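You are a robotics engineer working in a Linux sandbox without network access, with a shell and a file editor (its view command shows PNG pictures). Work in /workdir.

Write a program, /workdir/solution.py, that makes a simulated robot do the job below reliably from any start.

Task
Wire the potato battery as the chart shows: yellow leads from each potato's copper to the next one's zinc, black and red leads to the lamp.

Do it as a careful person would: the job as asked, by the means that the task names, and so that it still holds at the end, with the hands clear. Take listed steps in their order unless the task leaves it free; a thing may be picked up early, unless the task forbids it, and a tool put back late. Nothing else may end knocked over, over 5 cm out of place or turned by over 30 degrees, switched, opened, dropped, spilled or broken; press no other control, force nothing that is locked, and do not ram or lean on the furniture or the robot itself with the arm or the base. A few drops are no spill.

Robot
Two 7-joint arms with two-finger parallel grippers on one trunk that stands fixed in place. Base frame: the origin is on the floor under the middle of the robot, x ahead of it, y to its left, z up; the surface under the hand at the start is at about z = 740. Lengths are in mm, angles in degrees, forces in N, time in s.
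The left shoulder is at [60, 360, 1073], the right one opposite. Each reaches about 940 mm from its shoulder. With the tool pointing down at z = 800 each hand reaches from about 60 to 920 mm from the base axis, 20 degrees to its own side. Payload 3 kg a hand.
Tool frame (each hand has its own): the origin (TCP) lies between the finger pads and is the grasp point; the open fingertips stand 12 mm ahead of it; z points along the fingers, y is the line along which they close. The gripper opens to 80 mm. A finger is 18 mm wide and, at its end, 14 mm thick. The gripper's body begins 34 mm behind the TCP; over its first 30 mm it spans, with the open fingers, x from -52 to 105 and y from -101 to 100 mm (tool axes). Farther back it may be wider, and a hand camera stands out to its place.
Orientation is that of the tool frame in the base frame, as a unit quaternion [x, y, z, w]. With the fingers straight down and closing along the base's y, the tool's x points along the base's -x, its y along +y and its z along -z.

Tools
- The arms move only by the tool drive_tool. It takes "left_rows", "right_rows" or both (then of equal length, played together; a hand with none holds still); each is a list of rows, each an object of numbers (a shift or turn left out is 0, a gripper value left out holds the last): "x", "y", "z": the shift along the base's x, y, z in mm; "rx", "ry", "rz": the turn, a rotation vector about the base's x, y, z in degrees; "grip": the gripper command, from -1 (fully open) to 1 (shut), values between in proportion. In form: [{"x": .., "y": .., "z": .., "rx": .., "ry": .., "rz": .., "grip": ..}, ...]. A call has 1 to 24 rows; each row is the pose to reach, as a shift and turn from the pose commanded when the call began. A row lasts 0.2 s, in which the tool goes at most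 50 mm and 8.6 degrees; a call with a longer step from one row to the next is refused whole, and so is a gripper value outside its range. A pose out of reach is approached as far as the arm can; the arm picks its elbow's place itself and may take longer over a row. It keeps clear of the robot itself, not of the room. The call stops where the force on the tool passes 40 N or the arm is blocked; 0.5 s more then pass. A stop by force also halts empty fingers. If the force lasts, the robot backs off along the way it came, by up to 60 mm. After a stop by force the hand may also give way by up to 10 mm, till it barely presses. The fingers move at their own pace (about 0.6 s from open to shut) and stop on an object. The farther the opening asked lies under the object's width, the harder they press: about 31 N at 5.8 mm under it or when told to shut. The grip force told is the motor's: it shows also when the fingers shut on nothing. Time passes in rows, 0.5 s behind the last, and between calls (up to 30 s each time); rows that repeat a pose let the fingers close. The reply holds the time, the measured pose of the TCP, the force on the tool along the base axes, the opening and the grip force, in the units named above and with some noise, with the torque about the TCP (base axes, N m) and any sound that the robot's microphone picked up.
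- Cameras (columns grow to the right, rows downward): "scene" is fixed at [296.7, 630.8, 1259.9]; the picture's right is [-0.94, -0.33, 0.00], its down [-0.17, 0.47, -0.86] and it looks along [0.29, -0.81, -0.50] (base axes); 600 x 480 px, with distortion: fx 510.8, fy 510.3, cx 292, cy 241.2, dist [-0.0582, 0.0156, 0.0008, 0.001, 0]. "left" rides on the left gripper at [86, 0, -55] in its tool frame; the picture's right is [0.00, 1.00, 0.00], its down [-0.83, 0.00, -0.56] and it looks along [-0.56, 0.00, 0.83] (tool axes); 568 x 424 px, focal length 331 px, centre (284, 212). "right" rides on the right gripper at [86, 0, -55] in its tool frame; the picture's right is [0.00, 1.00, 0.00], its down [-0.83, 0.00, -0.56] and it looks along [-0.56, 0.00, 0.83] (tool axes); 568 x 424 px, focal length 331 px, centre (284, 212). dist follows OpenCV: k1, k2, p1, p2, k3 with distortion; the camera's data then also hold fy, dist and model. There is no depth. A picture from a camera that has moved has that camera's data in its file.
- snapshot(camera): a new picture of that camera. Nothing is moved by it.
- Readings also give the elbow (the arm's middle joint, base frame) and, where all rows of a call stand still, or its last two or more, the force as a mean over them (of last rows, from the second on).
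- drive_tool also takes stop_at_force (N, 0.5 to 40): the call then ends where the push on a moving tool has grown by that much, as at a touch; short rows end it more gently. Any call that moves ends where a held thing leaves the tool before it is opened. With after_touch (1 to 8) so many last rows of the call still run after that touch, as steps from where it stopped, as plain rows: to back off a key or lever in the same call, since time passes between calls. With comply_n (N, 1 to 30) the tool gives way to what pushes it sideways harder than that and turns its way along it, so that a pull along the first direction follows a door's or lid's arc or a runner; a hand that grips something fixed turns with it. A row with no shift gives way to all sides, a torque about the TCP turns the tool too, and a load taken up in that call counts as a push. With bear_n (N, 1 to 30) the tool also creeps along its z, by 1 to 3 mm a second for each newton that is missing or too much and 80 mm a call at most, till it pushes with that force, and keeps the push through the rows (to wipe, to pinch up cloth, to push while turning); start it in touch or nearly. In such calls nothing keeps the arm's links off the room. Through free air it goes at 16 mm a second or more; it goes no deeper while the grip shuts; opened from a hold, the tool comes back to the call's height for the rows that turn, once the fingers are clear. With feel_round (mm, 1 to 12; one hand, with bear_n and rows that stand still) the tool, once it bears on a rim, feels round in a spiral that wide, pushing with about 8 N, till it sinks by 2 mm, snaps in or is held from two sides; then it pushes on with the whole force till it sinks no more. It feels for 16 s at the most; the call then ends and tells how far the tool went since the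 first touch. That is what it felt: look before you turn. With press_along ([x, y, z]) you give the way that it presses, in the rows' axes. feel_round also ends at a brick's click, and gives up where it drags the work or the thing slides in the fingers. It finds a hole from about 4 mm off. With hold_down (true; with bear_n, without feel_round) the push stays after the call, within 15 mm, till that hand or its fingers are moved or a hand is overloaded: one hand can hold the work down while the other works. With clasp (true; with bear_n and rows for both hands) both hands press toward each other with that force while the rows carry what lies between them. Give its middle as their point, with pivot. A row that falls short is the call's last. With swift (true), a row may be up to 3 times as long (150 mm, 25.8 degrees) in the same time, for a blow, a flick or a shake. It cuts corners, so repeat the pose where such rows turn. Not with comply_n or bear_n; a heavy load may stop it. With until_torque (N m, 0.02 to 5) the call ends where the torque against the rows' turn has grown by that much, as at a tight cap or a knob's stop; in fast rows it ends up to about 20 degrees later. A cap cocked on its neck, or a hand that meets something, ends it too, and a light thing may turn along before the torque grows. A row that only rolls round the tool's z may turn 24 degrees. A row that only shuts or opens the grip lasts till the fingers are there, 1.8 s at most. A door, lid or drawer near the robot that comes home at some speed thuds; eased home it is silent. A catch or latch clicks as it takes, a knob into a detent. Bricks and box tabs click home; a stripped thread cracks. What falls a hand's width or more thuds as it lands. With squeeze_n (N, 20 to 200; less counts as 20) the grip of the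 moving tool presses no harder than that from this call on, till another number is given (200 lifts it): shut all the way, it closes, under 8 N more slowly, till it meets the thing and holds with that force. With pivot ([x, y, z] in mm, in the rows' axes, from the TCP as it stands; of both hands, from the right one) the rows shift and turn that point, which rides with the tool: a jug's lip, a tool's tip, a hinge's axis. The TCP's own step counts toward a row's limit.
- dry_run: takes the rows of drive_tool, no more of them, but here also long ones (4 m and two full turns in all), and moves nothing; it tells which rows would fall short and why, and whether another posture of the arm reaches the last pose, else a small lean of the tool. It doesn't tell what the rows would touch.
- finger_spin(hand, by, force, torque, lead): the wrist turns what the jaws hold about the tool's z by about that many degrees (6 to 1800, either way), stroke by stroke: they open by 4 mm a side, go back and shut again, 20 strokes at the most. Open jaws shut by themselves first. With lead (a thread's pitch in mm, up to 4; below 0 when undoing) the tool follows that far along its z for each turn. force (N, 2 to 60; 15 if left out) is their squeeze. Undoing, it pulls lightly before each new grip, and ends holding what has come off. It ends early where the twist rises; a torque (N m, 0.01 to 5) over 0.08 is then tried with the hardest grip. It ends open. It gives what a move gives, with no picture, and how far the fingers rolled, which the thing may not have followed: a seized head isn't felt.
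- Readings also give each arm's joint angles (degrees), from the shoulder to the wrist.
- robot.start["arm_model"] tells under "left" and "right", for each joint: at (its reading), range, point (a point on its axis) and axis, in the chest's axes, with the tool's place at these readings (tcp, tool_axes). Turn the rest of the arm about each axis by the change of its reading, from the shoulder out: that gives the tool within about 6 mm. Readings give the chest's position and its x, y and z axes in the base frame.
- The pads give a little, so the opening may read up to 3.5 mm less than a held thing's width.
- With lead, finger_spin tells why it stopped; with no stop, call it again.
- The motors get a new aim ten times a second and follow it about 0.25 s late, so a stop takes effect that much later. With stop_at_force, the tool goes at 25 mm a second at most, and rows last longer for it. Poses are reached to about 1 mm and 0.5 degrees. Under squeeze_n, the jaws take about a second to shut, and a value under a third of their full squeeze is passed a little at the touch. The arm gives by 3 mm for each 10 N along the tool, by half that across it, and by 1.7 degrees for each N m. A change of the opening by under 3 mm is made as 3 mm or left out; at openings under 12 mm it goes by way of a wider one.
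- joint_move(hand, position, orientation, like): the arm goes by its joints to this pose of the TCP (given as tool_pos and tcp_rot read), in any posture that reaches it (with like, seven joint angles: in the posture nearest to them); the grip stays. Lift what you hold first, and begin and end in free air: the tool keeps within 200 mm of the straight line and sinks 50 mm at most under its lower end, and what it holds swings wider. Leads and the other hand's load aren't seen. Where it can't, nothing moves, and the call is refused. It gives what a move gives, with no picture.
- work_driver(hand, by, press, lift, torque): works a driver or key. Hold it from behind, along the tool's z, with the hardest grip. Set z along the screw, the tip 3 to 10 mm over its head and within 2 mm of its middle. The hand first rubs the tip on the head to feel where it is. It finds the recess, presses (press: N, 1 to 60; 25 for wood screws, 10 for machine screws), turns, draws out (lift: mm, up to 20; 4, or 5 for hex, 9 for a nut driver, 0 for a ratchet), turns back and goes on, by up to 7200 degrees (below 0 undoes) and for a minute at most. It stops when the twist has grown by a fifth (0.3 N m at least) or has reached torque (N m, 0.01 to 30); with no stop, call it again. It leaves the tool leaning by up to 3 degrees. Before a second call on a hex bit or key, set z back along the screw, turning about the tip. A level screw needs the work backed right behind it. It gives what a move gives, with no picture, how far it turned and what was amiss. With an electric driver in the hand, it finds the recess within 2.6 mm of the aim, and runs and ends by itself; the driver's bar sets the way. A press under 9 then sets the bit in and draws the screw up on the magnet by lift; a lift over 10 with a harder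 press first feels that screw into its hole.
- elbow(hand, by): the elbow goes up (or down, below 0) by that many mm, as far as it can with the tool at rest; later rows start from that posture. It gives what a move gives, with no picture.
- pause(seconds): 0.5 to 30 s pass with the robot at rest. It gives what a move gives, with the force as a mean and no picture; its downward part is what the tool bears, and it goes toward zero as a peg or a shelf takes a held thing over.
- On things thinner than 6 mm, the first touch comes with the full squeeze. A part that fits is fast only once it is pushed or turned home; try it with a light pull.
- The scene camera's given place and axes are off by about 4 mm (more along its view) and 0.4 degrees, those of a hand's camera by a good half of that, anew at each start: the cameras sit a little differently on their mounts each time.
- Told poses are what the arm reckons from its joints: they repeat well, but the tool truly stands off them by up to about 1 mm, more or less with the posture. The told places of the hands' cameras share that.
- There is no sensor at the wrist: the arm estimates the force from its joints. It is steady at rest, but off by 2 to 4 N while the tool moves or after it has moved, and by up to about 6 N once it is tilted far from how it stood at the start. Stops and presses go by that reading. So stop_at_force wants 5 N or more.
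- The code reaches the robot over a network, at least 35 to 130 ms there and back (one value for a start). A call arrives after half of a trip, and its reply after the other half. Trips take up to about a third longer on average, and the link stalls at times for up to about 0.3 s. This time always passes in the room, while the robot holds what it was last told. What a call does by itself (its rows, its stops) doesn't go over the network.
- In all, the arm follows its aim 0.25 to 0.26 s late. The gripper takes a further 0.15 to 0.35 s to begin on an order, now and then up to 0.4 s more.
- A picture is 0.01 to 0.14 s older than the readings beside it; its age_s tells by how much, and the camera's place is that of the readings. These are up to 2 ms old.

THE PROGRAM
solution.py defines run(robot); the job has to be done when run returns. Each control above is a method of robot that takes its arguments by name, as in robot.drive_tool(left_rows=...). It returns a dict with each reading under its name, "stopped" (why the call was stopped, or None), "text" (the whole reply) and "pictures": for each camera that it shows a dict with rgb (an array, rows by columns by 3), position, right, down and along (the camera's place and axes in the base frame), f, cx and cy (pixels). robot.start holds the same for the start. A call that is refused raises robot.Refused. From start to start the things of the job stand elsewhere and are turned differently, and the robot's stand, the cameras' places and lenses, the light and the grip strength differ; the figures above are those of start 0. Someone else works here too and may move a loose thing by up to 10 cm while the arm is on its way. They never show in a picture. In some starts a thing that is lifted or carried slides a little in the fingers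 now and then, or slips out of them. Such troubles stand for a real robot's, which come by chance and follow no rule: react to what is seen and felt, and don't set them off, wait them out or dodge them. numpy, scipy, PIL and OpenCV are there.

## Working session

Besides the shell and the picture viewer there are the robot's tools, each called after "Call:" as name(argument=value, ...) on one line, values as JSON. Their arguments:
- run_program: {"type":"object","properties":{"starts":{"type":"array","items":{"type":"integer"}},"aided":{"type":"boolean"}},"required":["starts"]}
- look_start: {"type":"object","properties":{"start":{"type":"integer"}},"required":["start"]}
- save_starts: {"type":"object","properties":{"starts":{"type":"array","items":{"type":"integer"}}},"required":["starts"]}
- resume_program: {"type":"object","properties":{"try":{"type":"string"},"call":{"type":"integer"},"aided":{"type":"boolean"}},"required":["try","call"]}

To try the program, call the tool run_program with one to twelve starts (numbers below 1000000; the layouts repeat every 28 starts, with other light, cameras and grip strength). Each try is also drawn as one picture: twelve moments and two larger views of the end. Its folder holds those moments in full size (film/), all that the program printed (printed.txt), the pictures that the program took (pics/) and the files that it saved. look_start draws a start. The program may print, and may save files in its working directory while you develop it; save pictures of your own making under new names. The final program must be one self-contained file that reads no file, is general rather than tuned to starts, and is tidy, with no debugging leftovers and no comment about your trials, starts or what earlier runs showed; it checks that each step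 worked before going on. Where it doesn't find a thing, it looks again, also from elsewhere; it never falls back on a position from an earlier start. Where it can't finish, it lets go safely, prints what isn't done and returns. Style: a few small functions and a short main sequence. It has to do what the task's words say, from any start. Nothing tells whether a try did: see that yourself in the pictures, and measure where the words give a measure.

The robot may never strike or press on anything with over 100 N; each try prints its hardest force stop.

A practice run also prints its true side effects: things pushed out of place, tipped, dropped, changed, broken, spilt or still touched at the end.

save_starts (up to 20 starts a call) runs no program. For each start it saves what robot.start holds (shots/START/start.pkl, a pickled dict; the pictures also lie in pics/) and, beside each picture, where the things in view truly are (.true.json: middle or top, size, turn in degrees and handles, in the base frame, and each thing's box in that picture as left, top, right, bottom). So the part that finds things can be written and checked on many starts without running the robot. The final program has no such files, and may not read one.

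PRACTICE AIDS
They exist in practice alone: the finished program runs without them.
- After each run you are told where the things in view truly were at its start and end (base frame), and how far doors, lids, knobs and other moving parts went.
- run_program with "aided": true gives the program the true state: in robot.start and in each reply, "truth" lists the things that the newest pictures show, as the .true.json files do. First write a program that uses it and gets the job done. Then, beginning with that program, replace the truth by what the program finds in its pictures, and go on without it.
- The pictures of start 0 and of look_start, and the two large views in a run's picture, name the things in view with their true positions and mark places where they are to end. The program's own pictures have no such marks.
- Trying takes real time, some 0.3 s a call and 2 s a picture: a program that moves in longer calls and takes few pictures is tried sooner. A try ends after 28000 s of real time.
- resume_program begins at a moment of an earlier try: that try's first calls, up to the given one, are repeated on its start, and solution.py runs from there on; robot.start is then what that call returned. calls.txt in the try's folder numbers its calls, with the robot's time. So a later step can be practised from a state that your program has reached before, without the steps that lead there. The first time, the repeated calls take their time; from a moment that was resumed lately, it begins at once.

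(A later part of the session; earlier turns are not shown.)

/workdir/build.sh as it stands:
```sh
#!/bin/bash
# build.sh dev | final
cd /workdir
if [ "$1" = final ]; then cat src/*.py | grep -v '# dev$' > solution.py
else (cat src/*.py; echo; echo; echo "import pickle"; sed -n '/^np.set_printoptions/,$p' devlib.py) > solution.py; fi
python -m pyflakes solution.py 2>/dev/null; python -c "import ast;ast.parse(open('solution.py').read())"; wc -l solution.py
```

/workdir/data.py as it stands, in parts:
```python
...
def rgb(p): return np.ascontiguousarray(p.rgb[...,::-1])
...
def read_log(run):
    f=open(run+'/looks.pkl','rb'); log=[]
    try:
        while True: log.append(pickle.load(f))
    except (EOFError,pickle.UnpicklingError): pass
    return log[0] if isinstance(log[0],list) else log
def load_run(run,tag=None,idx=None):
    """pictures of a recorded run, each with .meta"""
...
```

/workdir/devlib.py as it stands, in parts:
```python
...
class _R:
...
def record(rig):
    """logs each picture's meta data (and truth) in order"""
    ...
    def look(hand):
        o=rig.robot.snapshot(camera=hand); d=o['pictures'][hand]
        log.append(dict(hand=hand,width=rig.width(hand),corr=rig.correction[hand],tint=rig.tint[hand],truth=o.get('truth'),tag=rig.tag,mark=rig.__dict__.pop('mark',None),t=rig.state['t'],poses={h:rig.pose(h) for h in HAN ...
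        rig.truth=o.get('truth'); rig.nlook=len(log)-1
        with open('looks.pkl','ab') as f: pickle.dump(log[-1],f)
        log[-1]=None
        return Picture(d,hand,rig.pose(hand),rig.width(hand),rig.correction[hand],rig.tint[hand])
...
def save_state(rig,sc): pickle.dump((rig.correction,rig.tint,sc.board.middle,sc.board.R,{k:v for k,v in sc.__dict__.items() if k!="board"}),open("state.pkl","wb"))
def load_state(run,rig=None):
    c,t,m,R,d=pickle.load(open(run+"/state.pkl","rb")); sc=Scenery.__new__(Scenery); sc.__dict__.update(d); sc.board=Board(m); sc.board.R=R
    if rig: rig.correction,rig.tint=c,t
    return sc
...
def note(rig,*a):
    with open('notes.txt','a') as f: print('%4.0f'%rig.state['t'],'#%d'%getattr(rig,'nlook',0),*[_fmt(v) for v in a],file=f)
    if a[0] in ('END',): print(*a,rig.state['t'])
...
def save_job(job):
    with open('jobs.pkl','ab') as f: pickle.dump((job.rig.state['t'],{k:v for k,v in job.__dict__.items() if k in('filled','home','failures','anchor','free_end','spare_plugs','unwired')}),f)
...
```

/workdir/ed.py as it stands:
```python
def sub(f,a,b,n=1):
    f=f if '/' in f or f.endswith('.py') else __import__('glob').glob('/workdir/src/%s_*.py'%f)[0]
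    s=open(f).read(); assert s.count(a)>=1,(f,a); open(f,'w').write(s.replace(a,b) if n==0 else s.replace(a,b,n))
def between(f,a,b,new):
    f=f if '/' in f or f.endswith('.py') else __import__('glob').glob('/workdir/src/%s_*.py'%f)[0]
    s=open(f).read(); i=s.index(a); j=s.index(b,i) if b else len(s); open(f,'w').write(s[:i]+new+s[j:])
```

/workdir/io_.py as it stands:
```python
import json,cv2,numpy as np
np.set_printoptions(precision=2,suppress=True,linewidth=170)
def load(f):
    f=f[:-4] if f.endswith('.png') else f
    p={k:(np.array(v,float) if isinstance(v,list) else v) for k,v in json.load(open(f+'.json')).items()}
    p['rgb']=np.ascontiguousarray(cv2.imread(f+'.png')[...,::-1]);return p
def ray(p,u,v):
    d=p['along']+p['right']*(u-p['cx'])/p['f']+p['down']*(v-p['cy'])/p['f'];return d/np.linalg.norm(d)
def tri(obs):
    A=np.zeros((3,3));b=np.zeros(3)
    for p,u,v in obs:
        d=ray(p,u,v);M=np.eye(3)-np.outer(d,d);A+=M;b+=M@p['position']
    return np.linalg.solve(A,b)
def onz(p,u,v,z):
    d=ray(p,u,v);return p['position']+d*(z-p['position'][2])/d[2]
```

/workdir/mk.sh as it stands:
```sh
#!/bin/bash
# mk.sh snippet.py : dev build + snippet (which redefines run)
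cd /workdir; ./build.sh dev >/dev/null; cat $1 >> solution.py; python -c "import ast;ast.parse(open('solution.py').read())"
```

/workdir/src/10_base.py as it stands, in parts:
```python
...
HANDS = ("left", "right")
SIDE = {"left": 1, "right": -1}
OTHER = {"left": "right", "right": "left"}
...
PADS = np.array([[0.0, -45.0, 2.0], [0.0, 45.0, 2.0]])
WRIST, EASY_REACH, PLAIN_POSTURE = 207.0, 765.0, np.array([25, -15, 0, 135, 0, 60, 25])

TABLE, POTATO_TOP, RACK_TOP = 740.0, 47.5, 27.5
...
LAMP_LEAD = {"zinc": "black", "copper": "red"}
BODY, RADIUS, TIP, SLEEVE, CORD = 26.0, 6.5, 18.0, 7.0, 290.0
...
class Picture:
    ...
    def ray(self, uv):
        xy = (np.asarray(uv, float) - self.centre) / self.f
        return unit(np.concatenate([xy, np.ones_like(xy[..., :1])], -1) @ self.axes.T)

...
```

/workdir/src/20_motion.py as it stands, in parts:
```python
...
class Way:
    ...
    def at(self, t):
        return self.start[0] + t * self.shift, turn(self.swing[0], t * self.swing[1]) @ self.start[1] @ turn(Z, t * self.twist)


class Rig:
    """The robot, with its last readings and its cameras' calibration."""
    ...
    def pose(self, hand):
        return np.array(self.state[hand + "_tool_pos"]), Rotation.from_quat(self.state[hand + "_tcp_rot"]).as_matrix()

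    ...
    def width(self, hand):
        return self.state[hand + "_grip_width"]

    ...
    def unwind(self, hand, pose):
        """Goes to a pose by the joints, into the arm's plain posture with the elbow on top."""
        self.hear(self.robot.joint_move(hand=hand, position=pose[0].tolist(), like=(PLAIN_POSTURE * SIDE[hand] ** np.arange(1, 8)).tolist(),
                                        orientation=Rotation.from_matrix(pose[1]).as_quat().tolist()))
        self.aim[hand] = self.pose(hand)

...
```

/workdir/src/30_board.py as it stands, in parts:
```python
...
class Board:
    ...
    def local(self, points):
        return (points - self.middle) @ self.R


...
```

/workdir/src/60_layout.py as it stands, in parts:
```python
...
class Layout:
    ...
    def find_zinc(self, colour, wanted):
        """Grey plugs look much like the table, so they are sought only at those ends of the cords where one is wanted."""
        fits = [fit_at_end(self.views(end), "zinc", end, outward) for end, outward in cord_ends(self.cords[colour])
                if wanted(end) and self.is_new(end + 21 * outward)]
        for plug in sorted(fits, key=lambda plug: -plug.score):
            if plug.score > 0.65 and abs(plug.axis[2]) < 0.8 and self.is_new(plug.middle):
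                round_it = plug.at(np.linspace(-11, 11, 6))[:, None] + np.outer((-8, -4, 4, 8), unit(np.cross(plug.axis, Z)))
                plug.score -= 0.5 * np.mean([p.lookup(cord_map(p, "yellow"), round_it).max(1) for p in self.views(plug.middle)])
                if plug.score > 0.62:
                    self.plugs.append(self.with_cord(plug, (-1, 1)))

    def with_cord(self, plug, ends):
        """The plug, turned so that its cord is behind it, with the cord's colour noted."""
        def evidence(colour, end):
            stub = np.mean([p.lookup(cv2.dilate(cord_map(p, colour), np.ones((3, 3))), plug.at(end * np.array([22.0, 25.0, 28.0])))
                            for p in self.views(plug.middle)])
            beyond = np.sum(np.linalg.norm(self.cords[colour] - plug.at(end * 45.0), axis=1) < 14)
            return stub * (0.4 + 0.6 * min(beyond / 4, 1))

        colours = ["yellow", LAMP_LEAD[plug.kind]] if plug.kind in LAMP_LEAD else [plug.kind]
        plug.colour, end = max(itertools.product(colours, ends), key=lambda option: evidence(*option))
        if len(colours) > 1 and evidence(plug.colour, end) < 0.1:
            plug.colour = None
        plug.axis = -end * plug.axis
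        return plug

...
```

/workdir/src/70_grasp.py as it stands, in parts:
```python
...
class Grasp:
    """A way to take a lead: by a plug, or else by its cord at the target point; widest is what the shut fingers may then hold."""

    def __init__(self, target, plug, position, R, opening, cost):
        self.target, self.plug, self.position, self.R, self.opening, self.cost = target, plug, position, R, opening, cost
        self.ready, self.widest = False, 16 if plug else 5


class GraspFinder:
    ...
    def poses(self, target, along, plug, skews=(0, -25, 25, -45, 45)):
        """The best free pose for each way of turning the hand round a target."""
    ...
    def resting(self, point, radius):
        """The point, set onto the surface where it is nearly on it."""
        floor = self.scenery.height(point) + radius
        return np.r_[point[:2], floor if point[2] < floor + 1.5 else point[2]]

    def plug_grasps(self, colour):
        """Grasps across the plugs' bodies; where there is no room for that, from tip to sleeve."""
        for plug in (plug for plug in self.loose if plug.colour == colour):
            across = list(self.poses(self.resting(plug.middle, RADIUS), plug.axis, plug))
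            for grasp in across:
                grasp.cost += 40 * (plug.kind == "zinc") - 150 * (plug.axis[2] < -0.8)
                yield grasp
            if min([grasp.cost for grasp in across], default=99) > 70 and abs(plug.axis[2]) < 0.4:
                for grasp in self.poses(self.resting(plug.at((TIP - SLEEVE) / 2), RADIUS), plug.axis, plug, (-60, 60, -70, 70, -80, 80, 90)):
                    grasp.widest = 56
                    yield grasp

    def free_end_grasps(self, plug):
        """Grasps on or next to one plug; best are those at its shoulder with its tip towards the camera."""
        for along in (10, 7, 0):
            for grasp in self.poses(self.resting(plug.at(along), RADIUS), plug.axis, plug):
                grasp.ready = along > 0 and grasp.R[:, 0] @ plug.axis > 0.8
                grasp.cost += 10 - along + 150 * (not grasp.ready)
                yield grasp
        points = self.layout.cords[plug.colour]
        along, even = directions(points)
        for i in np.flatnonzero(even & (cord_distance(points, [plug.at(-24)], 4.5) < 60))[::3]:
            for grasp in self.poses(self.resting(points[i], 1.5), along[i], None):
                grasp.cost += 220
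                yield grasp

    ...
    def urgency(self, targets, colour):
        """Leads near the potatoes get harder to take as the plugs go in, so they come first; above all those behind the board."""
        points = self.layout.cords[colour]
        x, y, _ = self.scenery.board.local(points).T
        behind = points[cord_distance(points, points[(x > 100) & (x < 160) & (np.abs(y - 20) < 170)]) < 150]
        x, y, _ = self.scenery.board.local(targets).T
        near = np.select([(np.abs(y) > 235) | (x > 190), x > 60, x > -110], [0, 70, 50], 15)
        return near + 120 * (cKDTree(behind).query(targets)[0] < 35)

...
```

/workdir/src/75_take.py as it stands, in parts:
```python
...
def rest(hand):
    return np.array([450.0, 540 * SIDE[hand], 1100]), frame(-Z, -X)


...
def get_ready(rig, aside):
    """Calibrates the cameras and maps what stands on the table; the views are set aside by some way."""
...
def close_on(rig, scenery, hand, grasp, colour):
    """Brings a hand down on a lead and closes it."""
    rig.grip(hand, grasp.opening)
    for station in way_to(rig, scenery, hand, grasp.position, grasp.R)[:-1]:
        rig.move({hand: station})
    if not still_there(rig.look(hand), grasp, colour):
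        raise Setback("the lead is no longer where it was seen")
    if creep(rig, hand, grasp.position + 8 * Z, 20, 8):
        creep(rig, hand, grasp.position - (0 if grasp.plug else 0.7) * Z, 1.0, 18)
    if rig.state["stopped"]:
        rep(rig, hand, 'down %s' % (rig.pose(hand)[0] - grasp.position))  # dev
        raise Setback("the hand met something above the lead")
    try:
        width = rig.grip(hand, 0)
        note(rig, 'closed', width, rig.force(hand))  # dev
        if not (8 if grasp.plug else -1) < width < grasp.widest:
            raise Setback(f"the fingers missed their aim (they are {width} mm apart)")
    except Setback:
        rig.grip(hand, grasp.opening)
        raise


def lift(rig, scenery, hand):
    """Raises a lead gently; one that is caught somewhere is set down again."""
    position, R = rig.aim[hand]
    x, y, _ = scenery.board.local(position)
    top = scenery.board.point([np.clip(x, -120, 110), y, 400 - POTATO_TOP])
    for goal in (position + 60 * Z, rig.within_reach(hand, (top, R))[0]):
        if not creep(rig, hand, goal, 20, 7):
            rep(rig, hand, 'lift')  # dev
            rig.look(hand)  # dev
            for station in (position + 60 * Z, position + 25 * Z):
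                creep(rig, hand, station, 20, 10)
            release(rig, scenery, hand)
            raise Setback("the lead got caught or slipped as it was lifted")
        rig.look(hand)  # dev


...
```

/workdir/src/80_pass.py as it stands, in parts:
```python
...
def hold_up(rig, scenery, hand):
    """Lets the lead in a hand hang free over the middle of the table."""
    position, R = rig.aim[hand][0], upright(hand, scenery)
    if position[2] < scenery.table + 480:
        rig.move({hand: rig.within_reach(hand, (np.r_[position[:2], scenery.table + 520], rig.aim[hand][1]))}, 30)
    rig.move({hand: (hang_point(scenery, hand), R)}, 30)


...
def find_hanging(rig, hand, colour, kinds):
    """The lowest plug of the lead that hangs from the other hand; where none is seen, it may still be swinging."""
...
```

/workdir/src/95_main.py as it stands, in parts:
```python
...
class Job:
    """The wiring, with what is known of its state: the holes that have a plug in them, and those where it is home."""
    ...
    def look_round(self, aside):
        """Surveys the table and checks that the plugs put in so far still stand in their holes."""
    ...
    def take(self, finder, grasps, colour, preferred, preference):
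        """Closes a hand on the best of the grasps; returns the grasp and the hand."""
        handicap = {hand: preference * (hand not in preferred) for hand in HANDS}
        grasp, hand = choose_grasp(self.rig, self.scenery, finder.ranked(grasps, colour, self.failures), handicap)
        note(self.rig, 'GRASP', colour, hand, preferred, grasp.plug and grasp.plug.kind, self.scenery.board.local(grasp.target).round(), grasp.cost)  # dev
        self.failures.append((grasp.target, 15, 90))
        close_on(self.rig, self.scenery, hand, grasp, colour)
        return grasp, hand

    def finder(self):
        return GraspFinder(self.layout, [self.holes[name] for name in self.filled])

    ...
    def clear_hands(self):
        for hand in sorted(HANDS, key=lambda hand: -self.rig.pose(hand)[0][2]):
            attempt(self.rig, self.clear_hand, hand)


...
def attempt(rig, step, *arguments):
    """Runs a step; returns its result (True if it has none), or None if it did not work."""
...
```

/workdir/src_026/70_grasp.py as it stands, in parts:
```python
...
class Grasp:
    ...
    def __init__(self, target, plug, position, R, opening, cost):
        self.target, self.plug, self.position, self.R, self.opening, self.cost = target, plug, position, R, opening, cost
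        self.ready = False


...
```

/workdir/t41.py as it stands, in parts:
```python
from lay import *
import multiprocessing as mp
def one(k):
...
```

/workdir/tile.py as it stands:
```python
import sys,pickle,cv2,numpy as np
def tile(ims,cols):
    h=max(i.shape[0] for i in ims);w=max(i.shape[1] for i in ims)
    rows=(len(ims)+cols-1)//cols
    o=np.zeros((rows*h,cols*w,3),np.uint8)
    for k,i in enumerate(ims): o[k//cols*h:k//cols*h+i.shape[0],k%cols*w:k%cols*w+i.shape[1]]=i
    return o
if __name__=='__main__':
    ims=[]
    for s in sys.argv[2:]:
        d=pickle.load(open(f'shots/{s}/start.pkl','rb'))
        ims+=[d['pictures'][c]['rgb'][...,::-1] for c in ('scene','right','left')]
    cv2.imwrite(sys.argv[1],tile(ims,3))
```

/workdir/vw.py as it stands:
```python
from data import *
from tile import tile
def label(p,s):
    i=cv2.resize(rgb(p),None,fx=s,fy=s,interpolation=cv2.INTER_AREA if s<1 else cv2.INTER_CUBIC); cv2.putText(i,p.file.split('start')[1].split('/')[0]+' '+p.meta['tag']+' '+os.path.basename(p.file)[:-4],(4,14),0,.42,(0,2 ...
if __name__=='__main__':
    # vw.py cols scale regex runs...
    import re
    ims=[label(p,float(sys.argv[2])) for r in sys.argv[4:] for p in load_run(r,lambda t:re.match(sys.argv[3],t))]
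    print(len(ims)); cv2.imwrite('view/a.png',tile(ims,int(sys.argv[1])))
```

View /workdir/view/a.png

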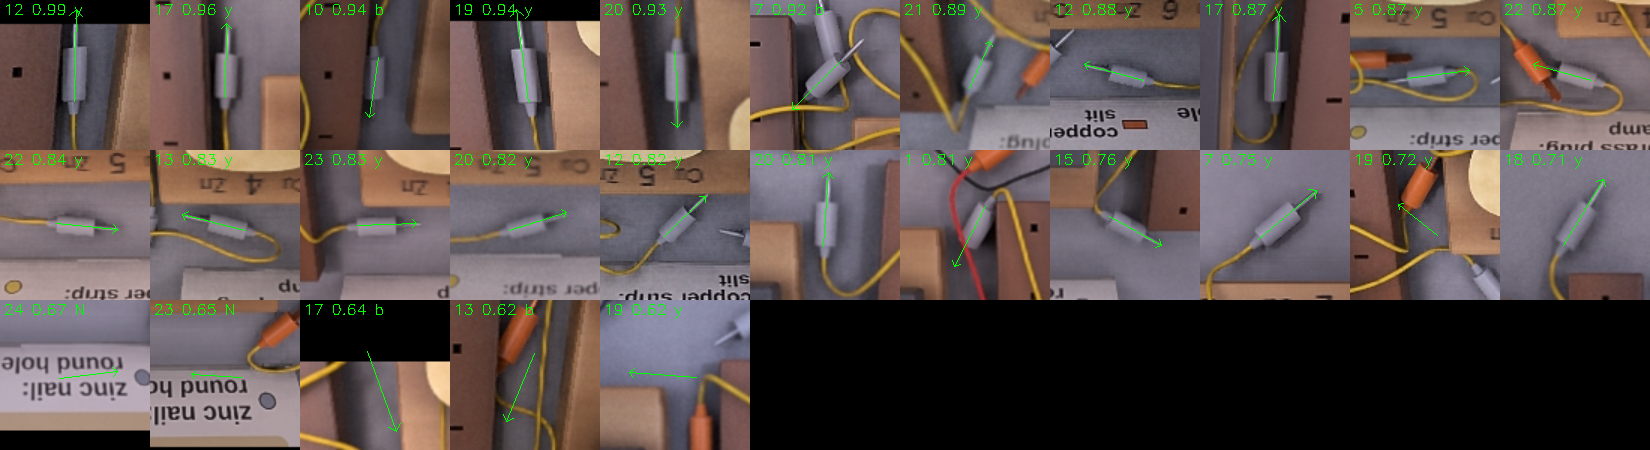

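```bash
cd /workdir && python - <<'E'
from ed import *
sub('60','''                if plug.score > 0.62:
                    self.plugs.append(self.with_cord(plug, (-1, 1)))''','''                if plug.score > 0.67:
                    self.plugs.append(self.with_cord(plug, (-1, 1), [colour]))''')
sub('60','def with_cord(self, plug, ends):','def with_cord(self, plug, ends, colours=None):')
sub('60','''colours = ["yellow", LAMP_LEAD[plug.kind]] if plug.kind in LAMP_LEAD else [plug.kind]''','''colours = colours or (["yellow", LAMP_LEAD[plug.kind]] if plug.kind in LAMP_LEAD else [plug.kind])''')
between('70','    def plug_grasps','    def free_end_grasps','''    def plug_grasps(self, colour):
        """Grasps across the plugs' bodies; where there is little room for that, also from tip to sleeve."""
        for plug in (plug for plug in self.loose if plug.colour == colour):
            grasps = list(self.poses(self.resting(plug.middle, RADIUS), plug.axis, plug))
            if all(grasp.cost > 70 for grasp in grasps) and abs(plug.axis[2]) < 0.4:
                grasps += self.poses(self.resting(plug.at((TIP - SLEEVE) / 2), RADIUS), plug.axis, plug, (-60, 60, -70, 70, -80, 80, 90))
            for grasp in grasps:
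                grasp.cost += (plug.kind == "zinc") * (30 + 2000 * max(0.78 - plug.score, 0)) - 150 * (plug.axis[2] < -0.8)
                yield grasp

''')
sub('70','; widest is what the shut fingers may then hold."""','."""')
sub('70','        self.ready, self.widest = False, 16 if plug else 5\n','        self.ready = False\n')
sub('75','if not (8 if grasp.plug else -1) < width < grasp.widest:','if not (2 < width < max(grasp.opening - 10, 16) if grasp.plug else width < 5):')
E
time OMP_NUM_THREADS=1 python t41.py 19 20 12 5 2 9 >/dev/null; python lay.py 026_start103 40 | head -4;  python lay.py 026_start104 40 | head -5; python lay.py 021_start12 40 | head -12
```

```text
[-99. -38. -18.] None -13 13
[  89. -192.  -13.] None -8 13
[127.  42. -41.] copper -8 65
[  74. -224.  -15.] None -6 13
[ 173. -234.  -34.] None -140 13
[135.  -3. -38.] zinc -45 65
[ 199. -235.  -22.] None -40 32
[ 141. -137.  -39.] None -20 32
[ -40. -186.  -15.] None -16 13
[ 122. -136.  -12.] None -134 13
[138. -61. -33.] None -65 32
[131. 271. -21.] None -61 13
[103. -79. -18.] None -61 22
[  98. -104.  -17.] None -53 22
[106. 257. -18.] None -41 22
[155. 259. -22.] None -33 13
[125. -29. -15.] None -15 22
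[  38. -154.  -10.] None -13 13
[ 95. 233. -31.] None -3 22
[  35. -131.    5.] None 13 13
[-123. -176.  -21.] None 17 13
real	0m46.811s
user	1m26.629s
sys	0m3.147s
```

```bash
cd /workdir && python - <<'E'
from ed import *
sub('70','near + 120 *','near + 170 *')
sub('95',"grasp.cost)  # dev","grasp.cost, 'o%d' % grasp.opening)  # dev")
E
cat > sn1.py <<'E'

def run(robot):
    rig=Rig(robot); record(rig); scenery=get_ready(rig,0); job=Job(rig,scenery); save_state(rig,scenery)
    def pick():
        rig.tag='lead'; job.layout.find_zinc('yellow',scenery.is_hemmed_in); F=job.finder()
        gs=[g for g in F.plug_grasps('yellow') if g.opening>60]
        try: g,h=job.take(F,gs,'yellow',HANDS,0)
        finally:
            for h in HANDS:
                if rig.pose(h)[0][2]<900: rig.look(h)
        lift(rig,scenery,h); hold_up(rig,scenery,h); find_hanging(rig,OTHER[h],'yellow',['copper','zinc']); note(rig,'GOOD',rig.width(h))
    for k in range(3):
        job.look_round(0); attempt(rig,pick); rig.tag='undo'; attempt(rig,job.let_go); job.clear_hands(); save_job(job)
E
./mk.sh sn1.py
```

```text
(no output)
```

Call:
run_program(starts=[19,48,40])

```text
start 19: the program ran to its end; ended at 409 s after 278 calls; force stops 0; side effects: none; picture: runs/031_start19/film.png
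truly, at the start (base frame, mm): black lead middle [375.0, 14.0, 756.0]; black lamp plug middle [335.0, 131.0, 746.0], turned 54.0 degrees; zinc nail plug middle [307.0, -88.0, 746.0], turned 165.0 degrees; red lead middle [347.0, 11.0, 754.0]; red lamp plug middle [360.0, -8.0, 748.0], turned -158.0 degrees; copper strip plug middle [332.0, -21.0, 748.0], turned 53.0 degrees; yellow lead middle [414.0, 228.0, 752.0]; copper strip plug middle [442.0, 170.0, 746.0], turned -91.0 degrees; zinc nail plug middle [369.0, 201.0, 746.0], turned -150.0 degrees; yellow lead middle [357.0, -260.0, 770.0]; copper strip plug middle [353.0, -222.0, 746.0], turned -155.0 degrees; zinc nail plug middle [334.0, -357.0, 746.0], turned 174.0 degrees; yellow lead middle [677.0, -203.0, 747.0]; copper strip plug middle [633.0, -29.0, 746.0], turned -153.0 degrees; zinc nail plug middle [722.0, -310.0, 746.0], turned 56.0 degrees; yellow lead middle [603.0, -288.0, 764.0]
truly, at the end (base frame, mm): black lead middle [374.0, 13.0, 756.0]; black lamp plug middle [335.0, 131.0, 747.0], turned 54.0 degrees; zinc nail plug middle [307.0, -88.0, 747.0], turned 165.0 degrees; red lead middle [347.0, 11.0, 754.0]; red lamp plug middle [360.0, -8.0, 747.0], turned -166.0 degrees; copper strip plug middle [332.0, -21.0, 748.0], turned 52.0 degrees; yellow lead middle [414.0, 228.0, 752.0]; copper strip plug middle [442.0, 170.0, 746.0], turned -91.0 degrees; zinc nail plug middle [369.0, 201.0, 746.0], turned -150.0 degrees; yellow lead middle [357.0, -260.0, 770.0]; copper strip plug middle [353.0, -222.0, 746.0], turned -155.0 degrees; zinc nail plug middle [334.0, -357.0, 747.0], turned 174.0 degrees; yellow lead middle [526.0, 392.0, 744.0]; copper strip plug middle [649.0, 389.0, 747.0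], turned 3.0 degrees; zinc nail plug middle [437.0, 316.0, 747.0], turned 144.0 degrees; yellow lead middle [615.0, -278.0, 771.0]
116 s: the lead is no longer where it was seen
281 s: no plug was seen hanging clear
395 s: the lead got caught or slipped as it was lifted

start 48: the program ran to its end; ended at 370 s after 274 calls; force stops 0; side effects: none; picture: runs/031_start48/film.png
truly, at the start (base frame, mm): black lead middle [363.0, -62.0, 745.0]; black lamp plug middle [365.0, -84.0, 746.0], turned -17.0 degrees; zinc nail plug middle [324.0, -52.0, 746.0], turned 165.0 degrees; red lead middle [583.0, 110.0, 767.0]; red lamp plug middle [647.0, 46.0, 746.0], turned -28.0 degrees; copper strip plug middle [507.0, 65.0, 775.0], turned -94.0 degrees; yellow lead middle [384.0, 35.0, 758.0]; copper strip plug middle [333.0, 21.0, 746.0], turned 167.0 degrees; zinc nail plug middle [402.0, 16.0, 746.0], turned -95.0 degrees; yellow lead middle [405.0, -442.0, 765.0]; copper strip plug middle [312.0, -462.0, 746.0], turned 172.0 degrees; zinc nail plug middle [529.0, -396.0, 746.0], turned 85.0 degrees; yellow lead middle [352.0, -285.0, 751.0]; copper strip plug middle [325.0, -199.0, 746.0], turned -144.0 degrees; zinc nail plug middle [351.0, -296.0, 748.0], turned 38.0 degrees; yellow lead middle [697.0, -481.0, 755.0]
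truly, at the end (base frame, mm): black lead middle [363.0, -62.0, 745.0]; black lamp plug middle [365.0, -84.0, 746.0], turned -17.0 degrees; zinc nail plug middle [324.0, -52.0, 746.0], turned 165.0 degrees; red lead middle [583.0, 110.0, 767.0]; red lamp plug middle [647.0, 46.0, 746.0], turned -28.0 degrees; copper strip plug middle [507.0, 65.0, 775.0], turned -94.0 degrees; yellow lead middle [384.0, 35.0, 758.0]; copper strip plug middle [333.0, 21.0, 746.0], turned 167.0 degrees; zinc nail plug middle [402.0, 16.0, 746.0], turned -95.0 degrees; yellow lead middle [522.0, -531.0, 752.0]; copper strip plug middle [409.0, -535.0, 747.0], turned 14.0 degrees; zinc nail plug middle [687.0, -541.0, 747.0], turned -91.0 degrees; yellow lead middle [352.0, -285.0, 751.0]; copper strip plug middle [325.0, -199.0, 746.0], turned -144.0 degrees; zinc nail plug middle [351.0, -296.0, 748.0], turned 38.0 degrees; yellow lead middle [697.0, -481.0, 755.0]
354 s: no way was found to take hold of a lead

start 40: the program crashed; ended at 267 s after 161 calls; force stops 3, the hardest at 56 N; side effects: none; picture: runs/031_start40/film.png
truly, at the start (base frame, mm): black lead middle [526.0, 274.0, 746.0]; black lamp plug middle [654.0, 252.0, 746.0], turned -34.0 degrees; zinc nail plug middle [347.0, 283.0, 746.0], turned -108.0 degrees; red lead middle [459.0, 312.0, 751.0]; red lamp plug middle [426.0, 269.0, 746.0], turned 56.0 degrees; copper strip plug middle [472.0, 279.0, 746.0], turned -76.0 degrees; yellow lead middle [594.0, 138.0, 752.0]; copper strip plug middle [579.0, 190.0, 746.0], turned 3.0 degrees; zinc nail plug middle [596.0, 0.0, 746.0], turned -15.0 degrees; yellow lead middle [582.0, -132.0, 760.0]; copper strip plug middle [579.0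, -139.0, 746.0], turned 174.0 degrees; zinc nail plug middle [580.0, -50.0, 746.0], turned -131.0 degrees; yellow lead middle [391.0, -358.0, 755.0]; copper strip plug middle [355.0, -351.0, 746.0], turned 180.0 degrees; zinc nail plug middle [392.0, -349.0, 746.0], turned 152.0 degrees; yellow lead middle [310.0, -299.0, 759.0]
truly, at the end (base frame, mm): black lead middle [526.0, 274.0, 746.0]; black lamp plug middle [654.0, 252.0, 746.0], turned -34.0 degrees; zinc nail plug middle [347.0, 283.0, 746.0], turned -108.0 degrees; red lead middle [459.0, 312.0, 751.0]; red lamp plug middle [426.0, 269.0, 746.0], turned 56.0 degrees; copper strip plug middle [472.0, 279.0, 746.0], turned -76.0 degrees; yellow lead middle [593.0, 138.0, 752.0]; copper strip plug middle [579.0, 190.0, 747.0], turned 4.0 degrees; zinc nail plug middle [596.0, 1.0, 747.0], turned -14.0 degrees; yellow lead middle [483.0, 435.0, 739.0]; copper strip plug middle [582.0, 351.0, 747.0], turned -2.0 degrees; zinc nail plug middle [359.0, 384.0, 747.0], turned -10.0 degrees; yellow lead middle [391.0, -358.0, 755.0]; copper strip plug middle [355.0, -351.0, 746.0], turned 180.0 degrees; zinc nail plug middle [392.0, -349.0, 746.0], turned 152.0 degrees; yellow lead middle [310.0, -299.0, 759.0]
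215 s: no plug was seen hanging clear
Traceback (most recent call last):
  File "solution.py", line 1955, in run
    job.look_round(0); attempt(rig,pick); rig.tag='undo'; attempt(rig,job.let_go); job.clear_hands(); save_job(job)
    ~~~~~~~~~~~~~~^^^
  File "solution.py", line 1656, in look_round
    pictures = survey(rig, self.scenery.board.middle + aside * Y)
  File "solution.py", line 880, in survey
    rig.move(goals)
    ~~~~~~~~^^^^^^^
  File "solution.py", line 314, in move
    raise Setback(f"a move fell short ({stopped or 'out of reach'})")
<run_path>.Setback: a move fell short (stopped in row 3 (right hand): the force on the tool passed its limit at 44 N (the readings are from after the stop); the commanded pose is now the measured one)
```

```bash
cd /workdir && for s in 19 48 40; do echo == $s; cut -c1-190 runs/031_start$s/notes.txt | awk '!/plain/ || ++n<2'; done
```

```text
== 19
  90 #53 drift [10 -26 -31 137 -14 66 -13] [-8 -23 -15 137 -6 65 -19]
  93 #53 plain [14 -27 -35 137 -17 67 -11] [-24 -22 -0 137 -0 65 -24] [0 0.6 -0.2] [0.4 -0.2 -0.3]
  93 #53 GRASP yellow left ('left', 'right') copper [127 42 -39] -60.9 o65
 116 #55 SETBACK the lead is no longer where it was seen
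 161 #76 drift [13 -26 -34 136 -15 67 -12] [-29 -22 3 137 2 65 -26]
 163 #76 GRASP yellow left ('left', 'right') copper [128 42 -41] 32.4 o65
 192 #77 closed 24.8 [2.1 -1.1 -2.2]
 210 #83 hang [0, 0, 0]
 235 #86 hang [0, 0, 0]
 260 #89 hang [0, 0, 0]
 281 #89 SETBACK no plug was seen hanging clear
 357 #110 drift [13 -26 -34 136 -16 67 -12] [-29 -22 4 137 1 65 -26]
 360 #110 GRASP yellow right ('left', 'right') copper [65 -181 -41] 132.9 o65
 384 #111 closed 25.5 [-3.5 -2.8 6]
 385 #112 STOP stopped in row 2 (right hand): the force on the tool changed by as muc [-0.9 -2.2 0] [-4.2 -1.2 4.2]
 385 #112 lift right t 385.2 stopped in row 2 (right hand): the force [570.1, -248.5, 769.1] F [-4.2, -1.2, 4.2] w 11.6 []
 395 #113 SETBACK the lead got caught or slipped as it was lifted
== 48
  92 #53 drift [7 -25 -29 137 -13 66 -14] [-15 -22 -9 137 -4 65 -22]
  94 #53 plain [14 -27 -34 137 -16 67 -12] [-24 -22 -1 137 -0 65 -25] [-0.3 -0.2 0.2] [0.4 0.3 -0.2]
  94 #53 GRASP yellow right ('left', 'right') zinc [135 -2 -39] 2.5 o65
 120 #54 closed 11.6 [-0.3 -0.2 -1.1]
 149 #60 hang copper 1.01 [13 49 -315] 11 [78, 0, 0]
 149 #60 GOOD 11.6
 221 #81 drift [12 -26 -33 137 -16 66 -12] [-27 -22 2 137 1 64 -26]
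 224 #81 GRASP yellow right ('left', 'right') zinc [24 -175 -41] 175.2 o66
 249 #82 closed 12.3 [1 -0.7 0.5]
 281 #88 hang copper 1.08 [10 -1 -341] 18 [80, 0, 0]
 281 #88 GOOD 12.3
 352 #109 drift [12 -26 -33 137 -16 66 -12] [-28 -22 3 137 1 64 -25]
 354 #109 SETBACK no way was found to take hold of a lead
== 40
  92 #53 drift [4 -24 -26 137 -12 66 -15] [-8 -22 -16 137 -6 65 -20]
  94 #53 plain [14 -27 -35 137 -16 67 -11] [-24 -22 -1 137 -0 65 -25] [0.3 0.1 0.1] [0.2 -0.2 -0.1]
  94 #53 GRASP yellow left ('left', 'right') copper [123 -67 -41] -19.7 o66
 124 #54 closed 47.9 [0.5 0 0.7]
 143 #60 hang [0, 0, 0]
 169 #63 hang [0, 0, 0]
 194 #66 hang [0, 0, 0]
 215 #66 SETBACK no plug was seen hanging clear
 223 #66 STOP stopped (right hand): the force on the tool passed its limit at 56 N ( [1 -3.2 -0.9] [0.1 4.8 -0.6]
 256 #66 STOP stopped (right hand): the force on the tool passed its limit at 53 N ( [0.6 -0.6 -0.6] [-6.3 8 2]
 267 #66 STOP stopped in row 3 (right hand): the force on the tool passed its limit  [-0.1 -1 -0.6] [2.1 0.9 0.7]
```

View /workdir/runs/031_start40/film.png

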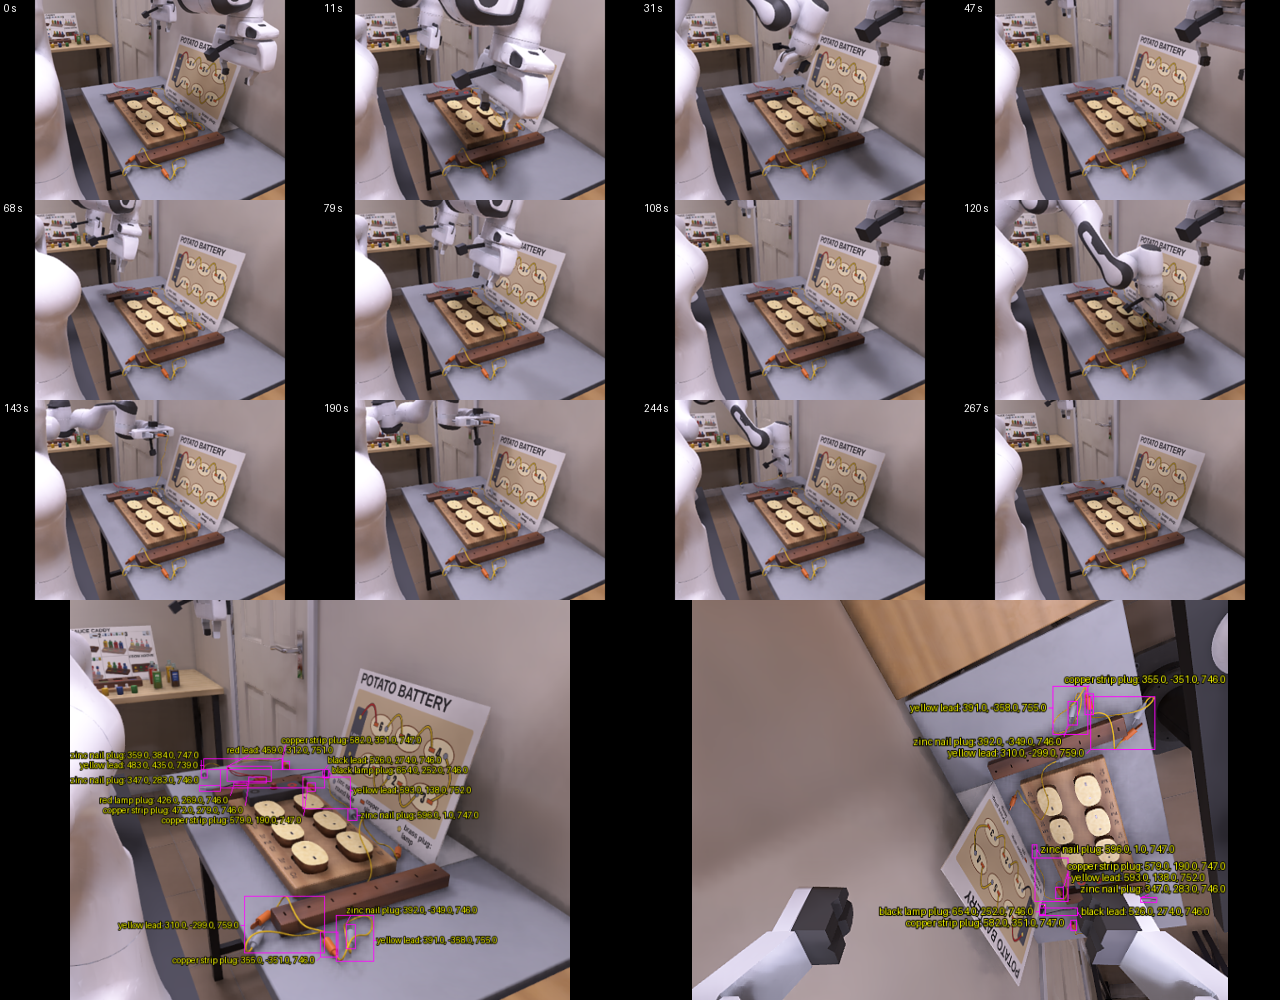

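```bash
cd /workdir && awk '$2>214' runs/031_start40/calls.txt | tr '\n' ';'; python - <<'E'
from data import *
log=read_log('runs/031_start40')
for m in log[-4:]: print(m['t'],m['hand'],m['width'],*[(m['poses'][h][0].round(),m['poses'][h][1][:,2].round(2),m['poses'][h][1][:,0].round(2)) for h in HANDS])
print(load_state('runs/031_start40').board.middle)
E
ls runs/031_start40/film
```

```text
131 214.6 s pause;132 215.4 s drive_tool;133 216.7 s drive_tool;134 217.5 s drive_tool;135 218.3 s drive_tool;136 219.0 s drive_tool;137 222.0 s drive_tool;138 223.4 s joint_move;139 225.8 s drive_tool;140 228.9 s drive_tool;141 232.7 s drive_tool;142 234.9 s drive_tool;143 237.3 s drive_tool;144 244.2 s drive_tool;145 245.3 s drive_tool;146 246.9 s drive_tool;147 248.0 s drive_tool;148 249.4 s drive_tool;149 250.2 s drive_tool;150 251.5 s drive_tool;151 252.3 s drive_tool;152 253.0 s drive_tool;153 253.8 s drive_tool;154 254.7 s drive_tool;155 256.1 s joint_move;156 256.8 s drive_tool;157 258.0 s drive_tool;158 259.1 s drive_tool;159 260.9 s drive_tool;160 265.9 s joint_move;161 267.0 s drive_tool;168.9 left 47.9 (array([ 580.,   99., 1100.]), array([ 0., -1.,  0.]), array([ 0.,  0., -1.])) (array([ 510.,  -70., 1330.]), array([ 0., -0., -1.]), array([-0., -1.,  0.]))
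191.0 left 47.9 (array([ 511.,   89., 1030.]), array([ 0., -1.,  0.]), array([ 0.,  0., -1.])) (array([ 510.,  -70., 1330.]), array([ 0., -0., -1.]), array([-0., -1.,  0.]))
192.2 left 47.9 (array([ 440.,   89., 1029.]), array([-0., -1.,  0.]), array([ 0., -0., -1.])) (array([ 510.,  -70., 1330.]), array([ 0., -0., -1.]), array([-0., -1.,  0.]))
193.9 left 47.9 (array([ 580.,   89., 1030.]), array([-0., -1.,  0.]), array([ 0., -0., -1.])) (array([ 510.,  -70., 1330.]), array([ 0., -0., -1.]), array([-0., -1.,  0.]))
[455.01 -71.84 787.45]
00_0s.png
01_11s.png
02_31s.png
03_47s.png
04_68s.png
05_79s.png
06_108s.png
07_120s.png
08_143s.png
09_190s.png
10_244s.png
11_267s.png
```

```bash
cd /workdir && python - <<'E'
from vw import *
ps=load_run('runs/031_start40',idx={58,59,60})+load_run('runs/026_start109',idx={207,208,209})
ims=[]
for p in ps:
    i=rgb(p).copy()
    for u in range(0,568,50): cv2.line(i,(u,0),(u,6),(0,255,0)); cv2.putText(i,str(u),(u,16),0,.3,(0,255,0))
    for v in range(0,424,50): cv2.line(i,(0,v),(6,v),(0,255,0)); cv2.putText(i,str(v),(8,v),0,.3,(0,255,0))
    ims.append(i); print(p.eye.round())
cv2.imwrite('view/a.png',tile(ims,3)); print(load_state('runs/026_start109').board.middle)
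E
```

```text
[510. 207. 954.]
[442. 207. 954.]
[580. 207. 954.]
[582. 204. 956.]
[512. 203. 956.]
[653. 204. 956.]
[605.4  -72.39 787.86]
```

View /workdir/view/a.png

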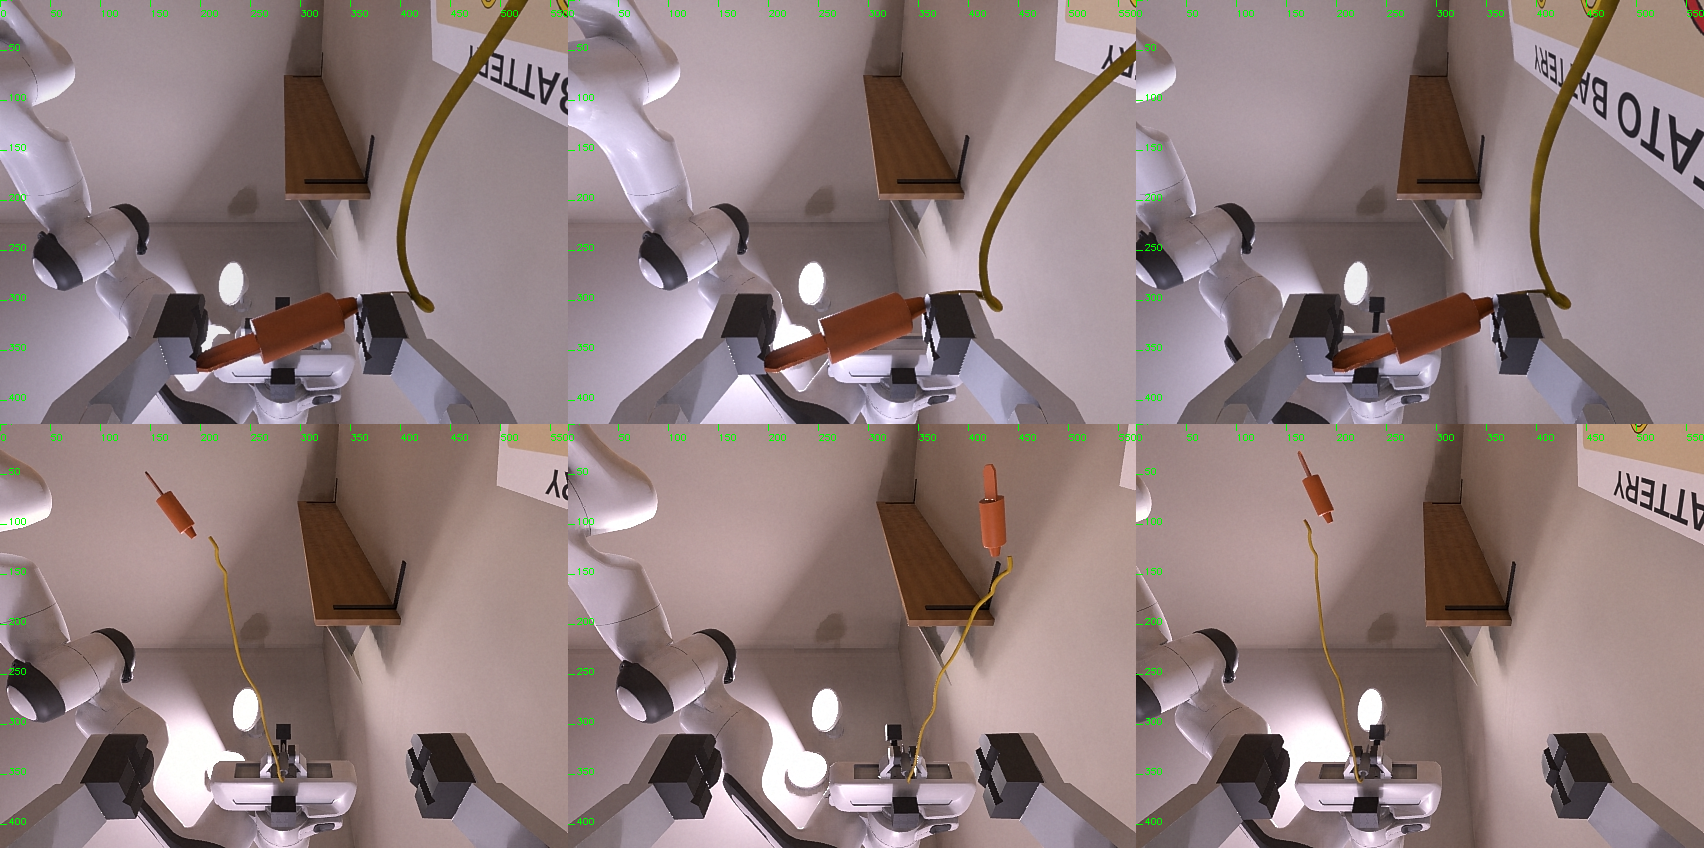

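```bash
cd /workdir && python - <<'E'
from vw import *
def tri(ps,uvs):
    A=np.zeros((3,3)); b=np.zeros(3)
    for p,uv in zip(ps,uvs):
        r=p.ray(uv); M=np.eye(3)-np.outer(r,r); A+=M; b+=M@p.eye
    return np.linalg.solve(A,b)
ps=load_run('runs/031_start40',idx={58,59,60}); B=load_state('runs/031_start40').board
for uvs in ([(286,197),(312,197),(261,197)],[(370,197),(395,197),(344,197)],[(285,76),(296,76),(274,76)]): q=tri(ps,uvs); print(q.round(),B.local(q).round())
ps=load_run('runs/026_start109',idx={207,208,209}); B=load_state('runs/026_start109').board
for uvs in ([(315,199),(341,199),(290,199)],[(400,199),(426,199),(375,199)]): q=tri(ps,uvs); print(q.round(),B.local(q).round())
E
```

```text
[ 520. -559. 1431.] [  65. -487.  644.]
[ 747. -558. 1431.] [ 292. -486.  644.]
[  526. -1996.  1428.] [   71. -1924.   641.]
[ 666. -561. 1431.] [  61. -489.  643.]
[ 897. -561. 1431.] [ 292. -489.  644.]
```

```bash
cd /workdir && python - <<'E'
from ed import *
sub('75','np.array([450.0, 540 * SIDE[hand], 1100])','np.array([360.0, 530 * SIDE[hand], 1070])')
sub('10','np.array([25, -15, 0, 135, 0, 60, 25])','[-30, -30, 0, 150, 0, 60, -30]')
sub('20','like=(PLAIN_POSTURE * SIDE[hand] ** np.arange(1, 8)).tolist(),','like=PLAIN_POSTURE,')
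sub('75','[np.clip(x, -120, 110), y, 400 - POTATO_TOP]','[np.clip(x, -120, 110), max(y, -370), 400 - POTATO_TOP]')
from vw import *
ims=[]
for s,idx in ((19,(54,77,78,111,112,113)),(48,(54,55,82,83)),(40,(54,55))):
    for p in load_run('runs/031_start%d'%s,idx=set(idx)):
        i=cv2.resize(rgb(p),None,fx=.75,fy=.75,interpolation=cv2.INTER_AREA); cv2.putText(i,'%d #%d'%(s,p.meta['i']),(4,14),0,.45,(0,255,0),1); ims.append(i)
cv2.imwrite('view/a.png',tile(ims,4))
E
```

```text
(no output)
```

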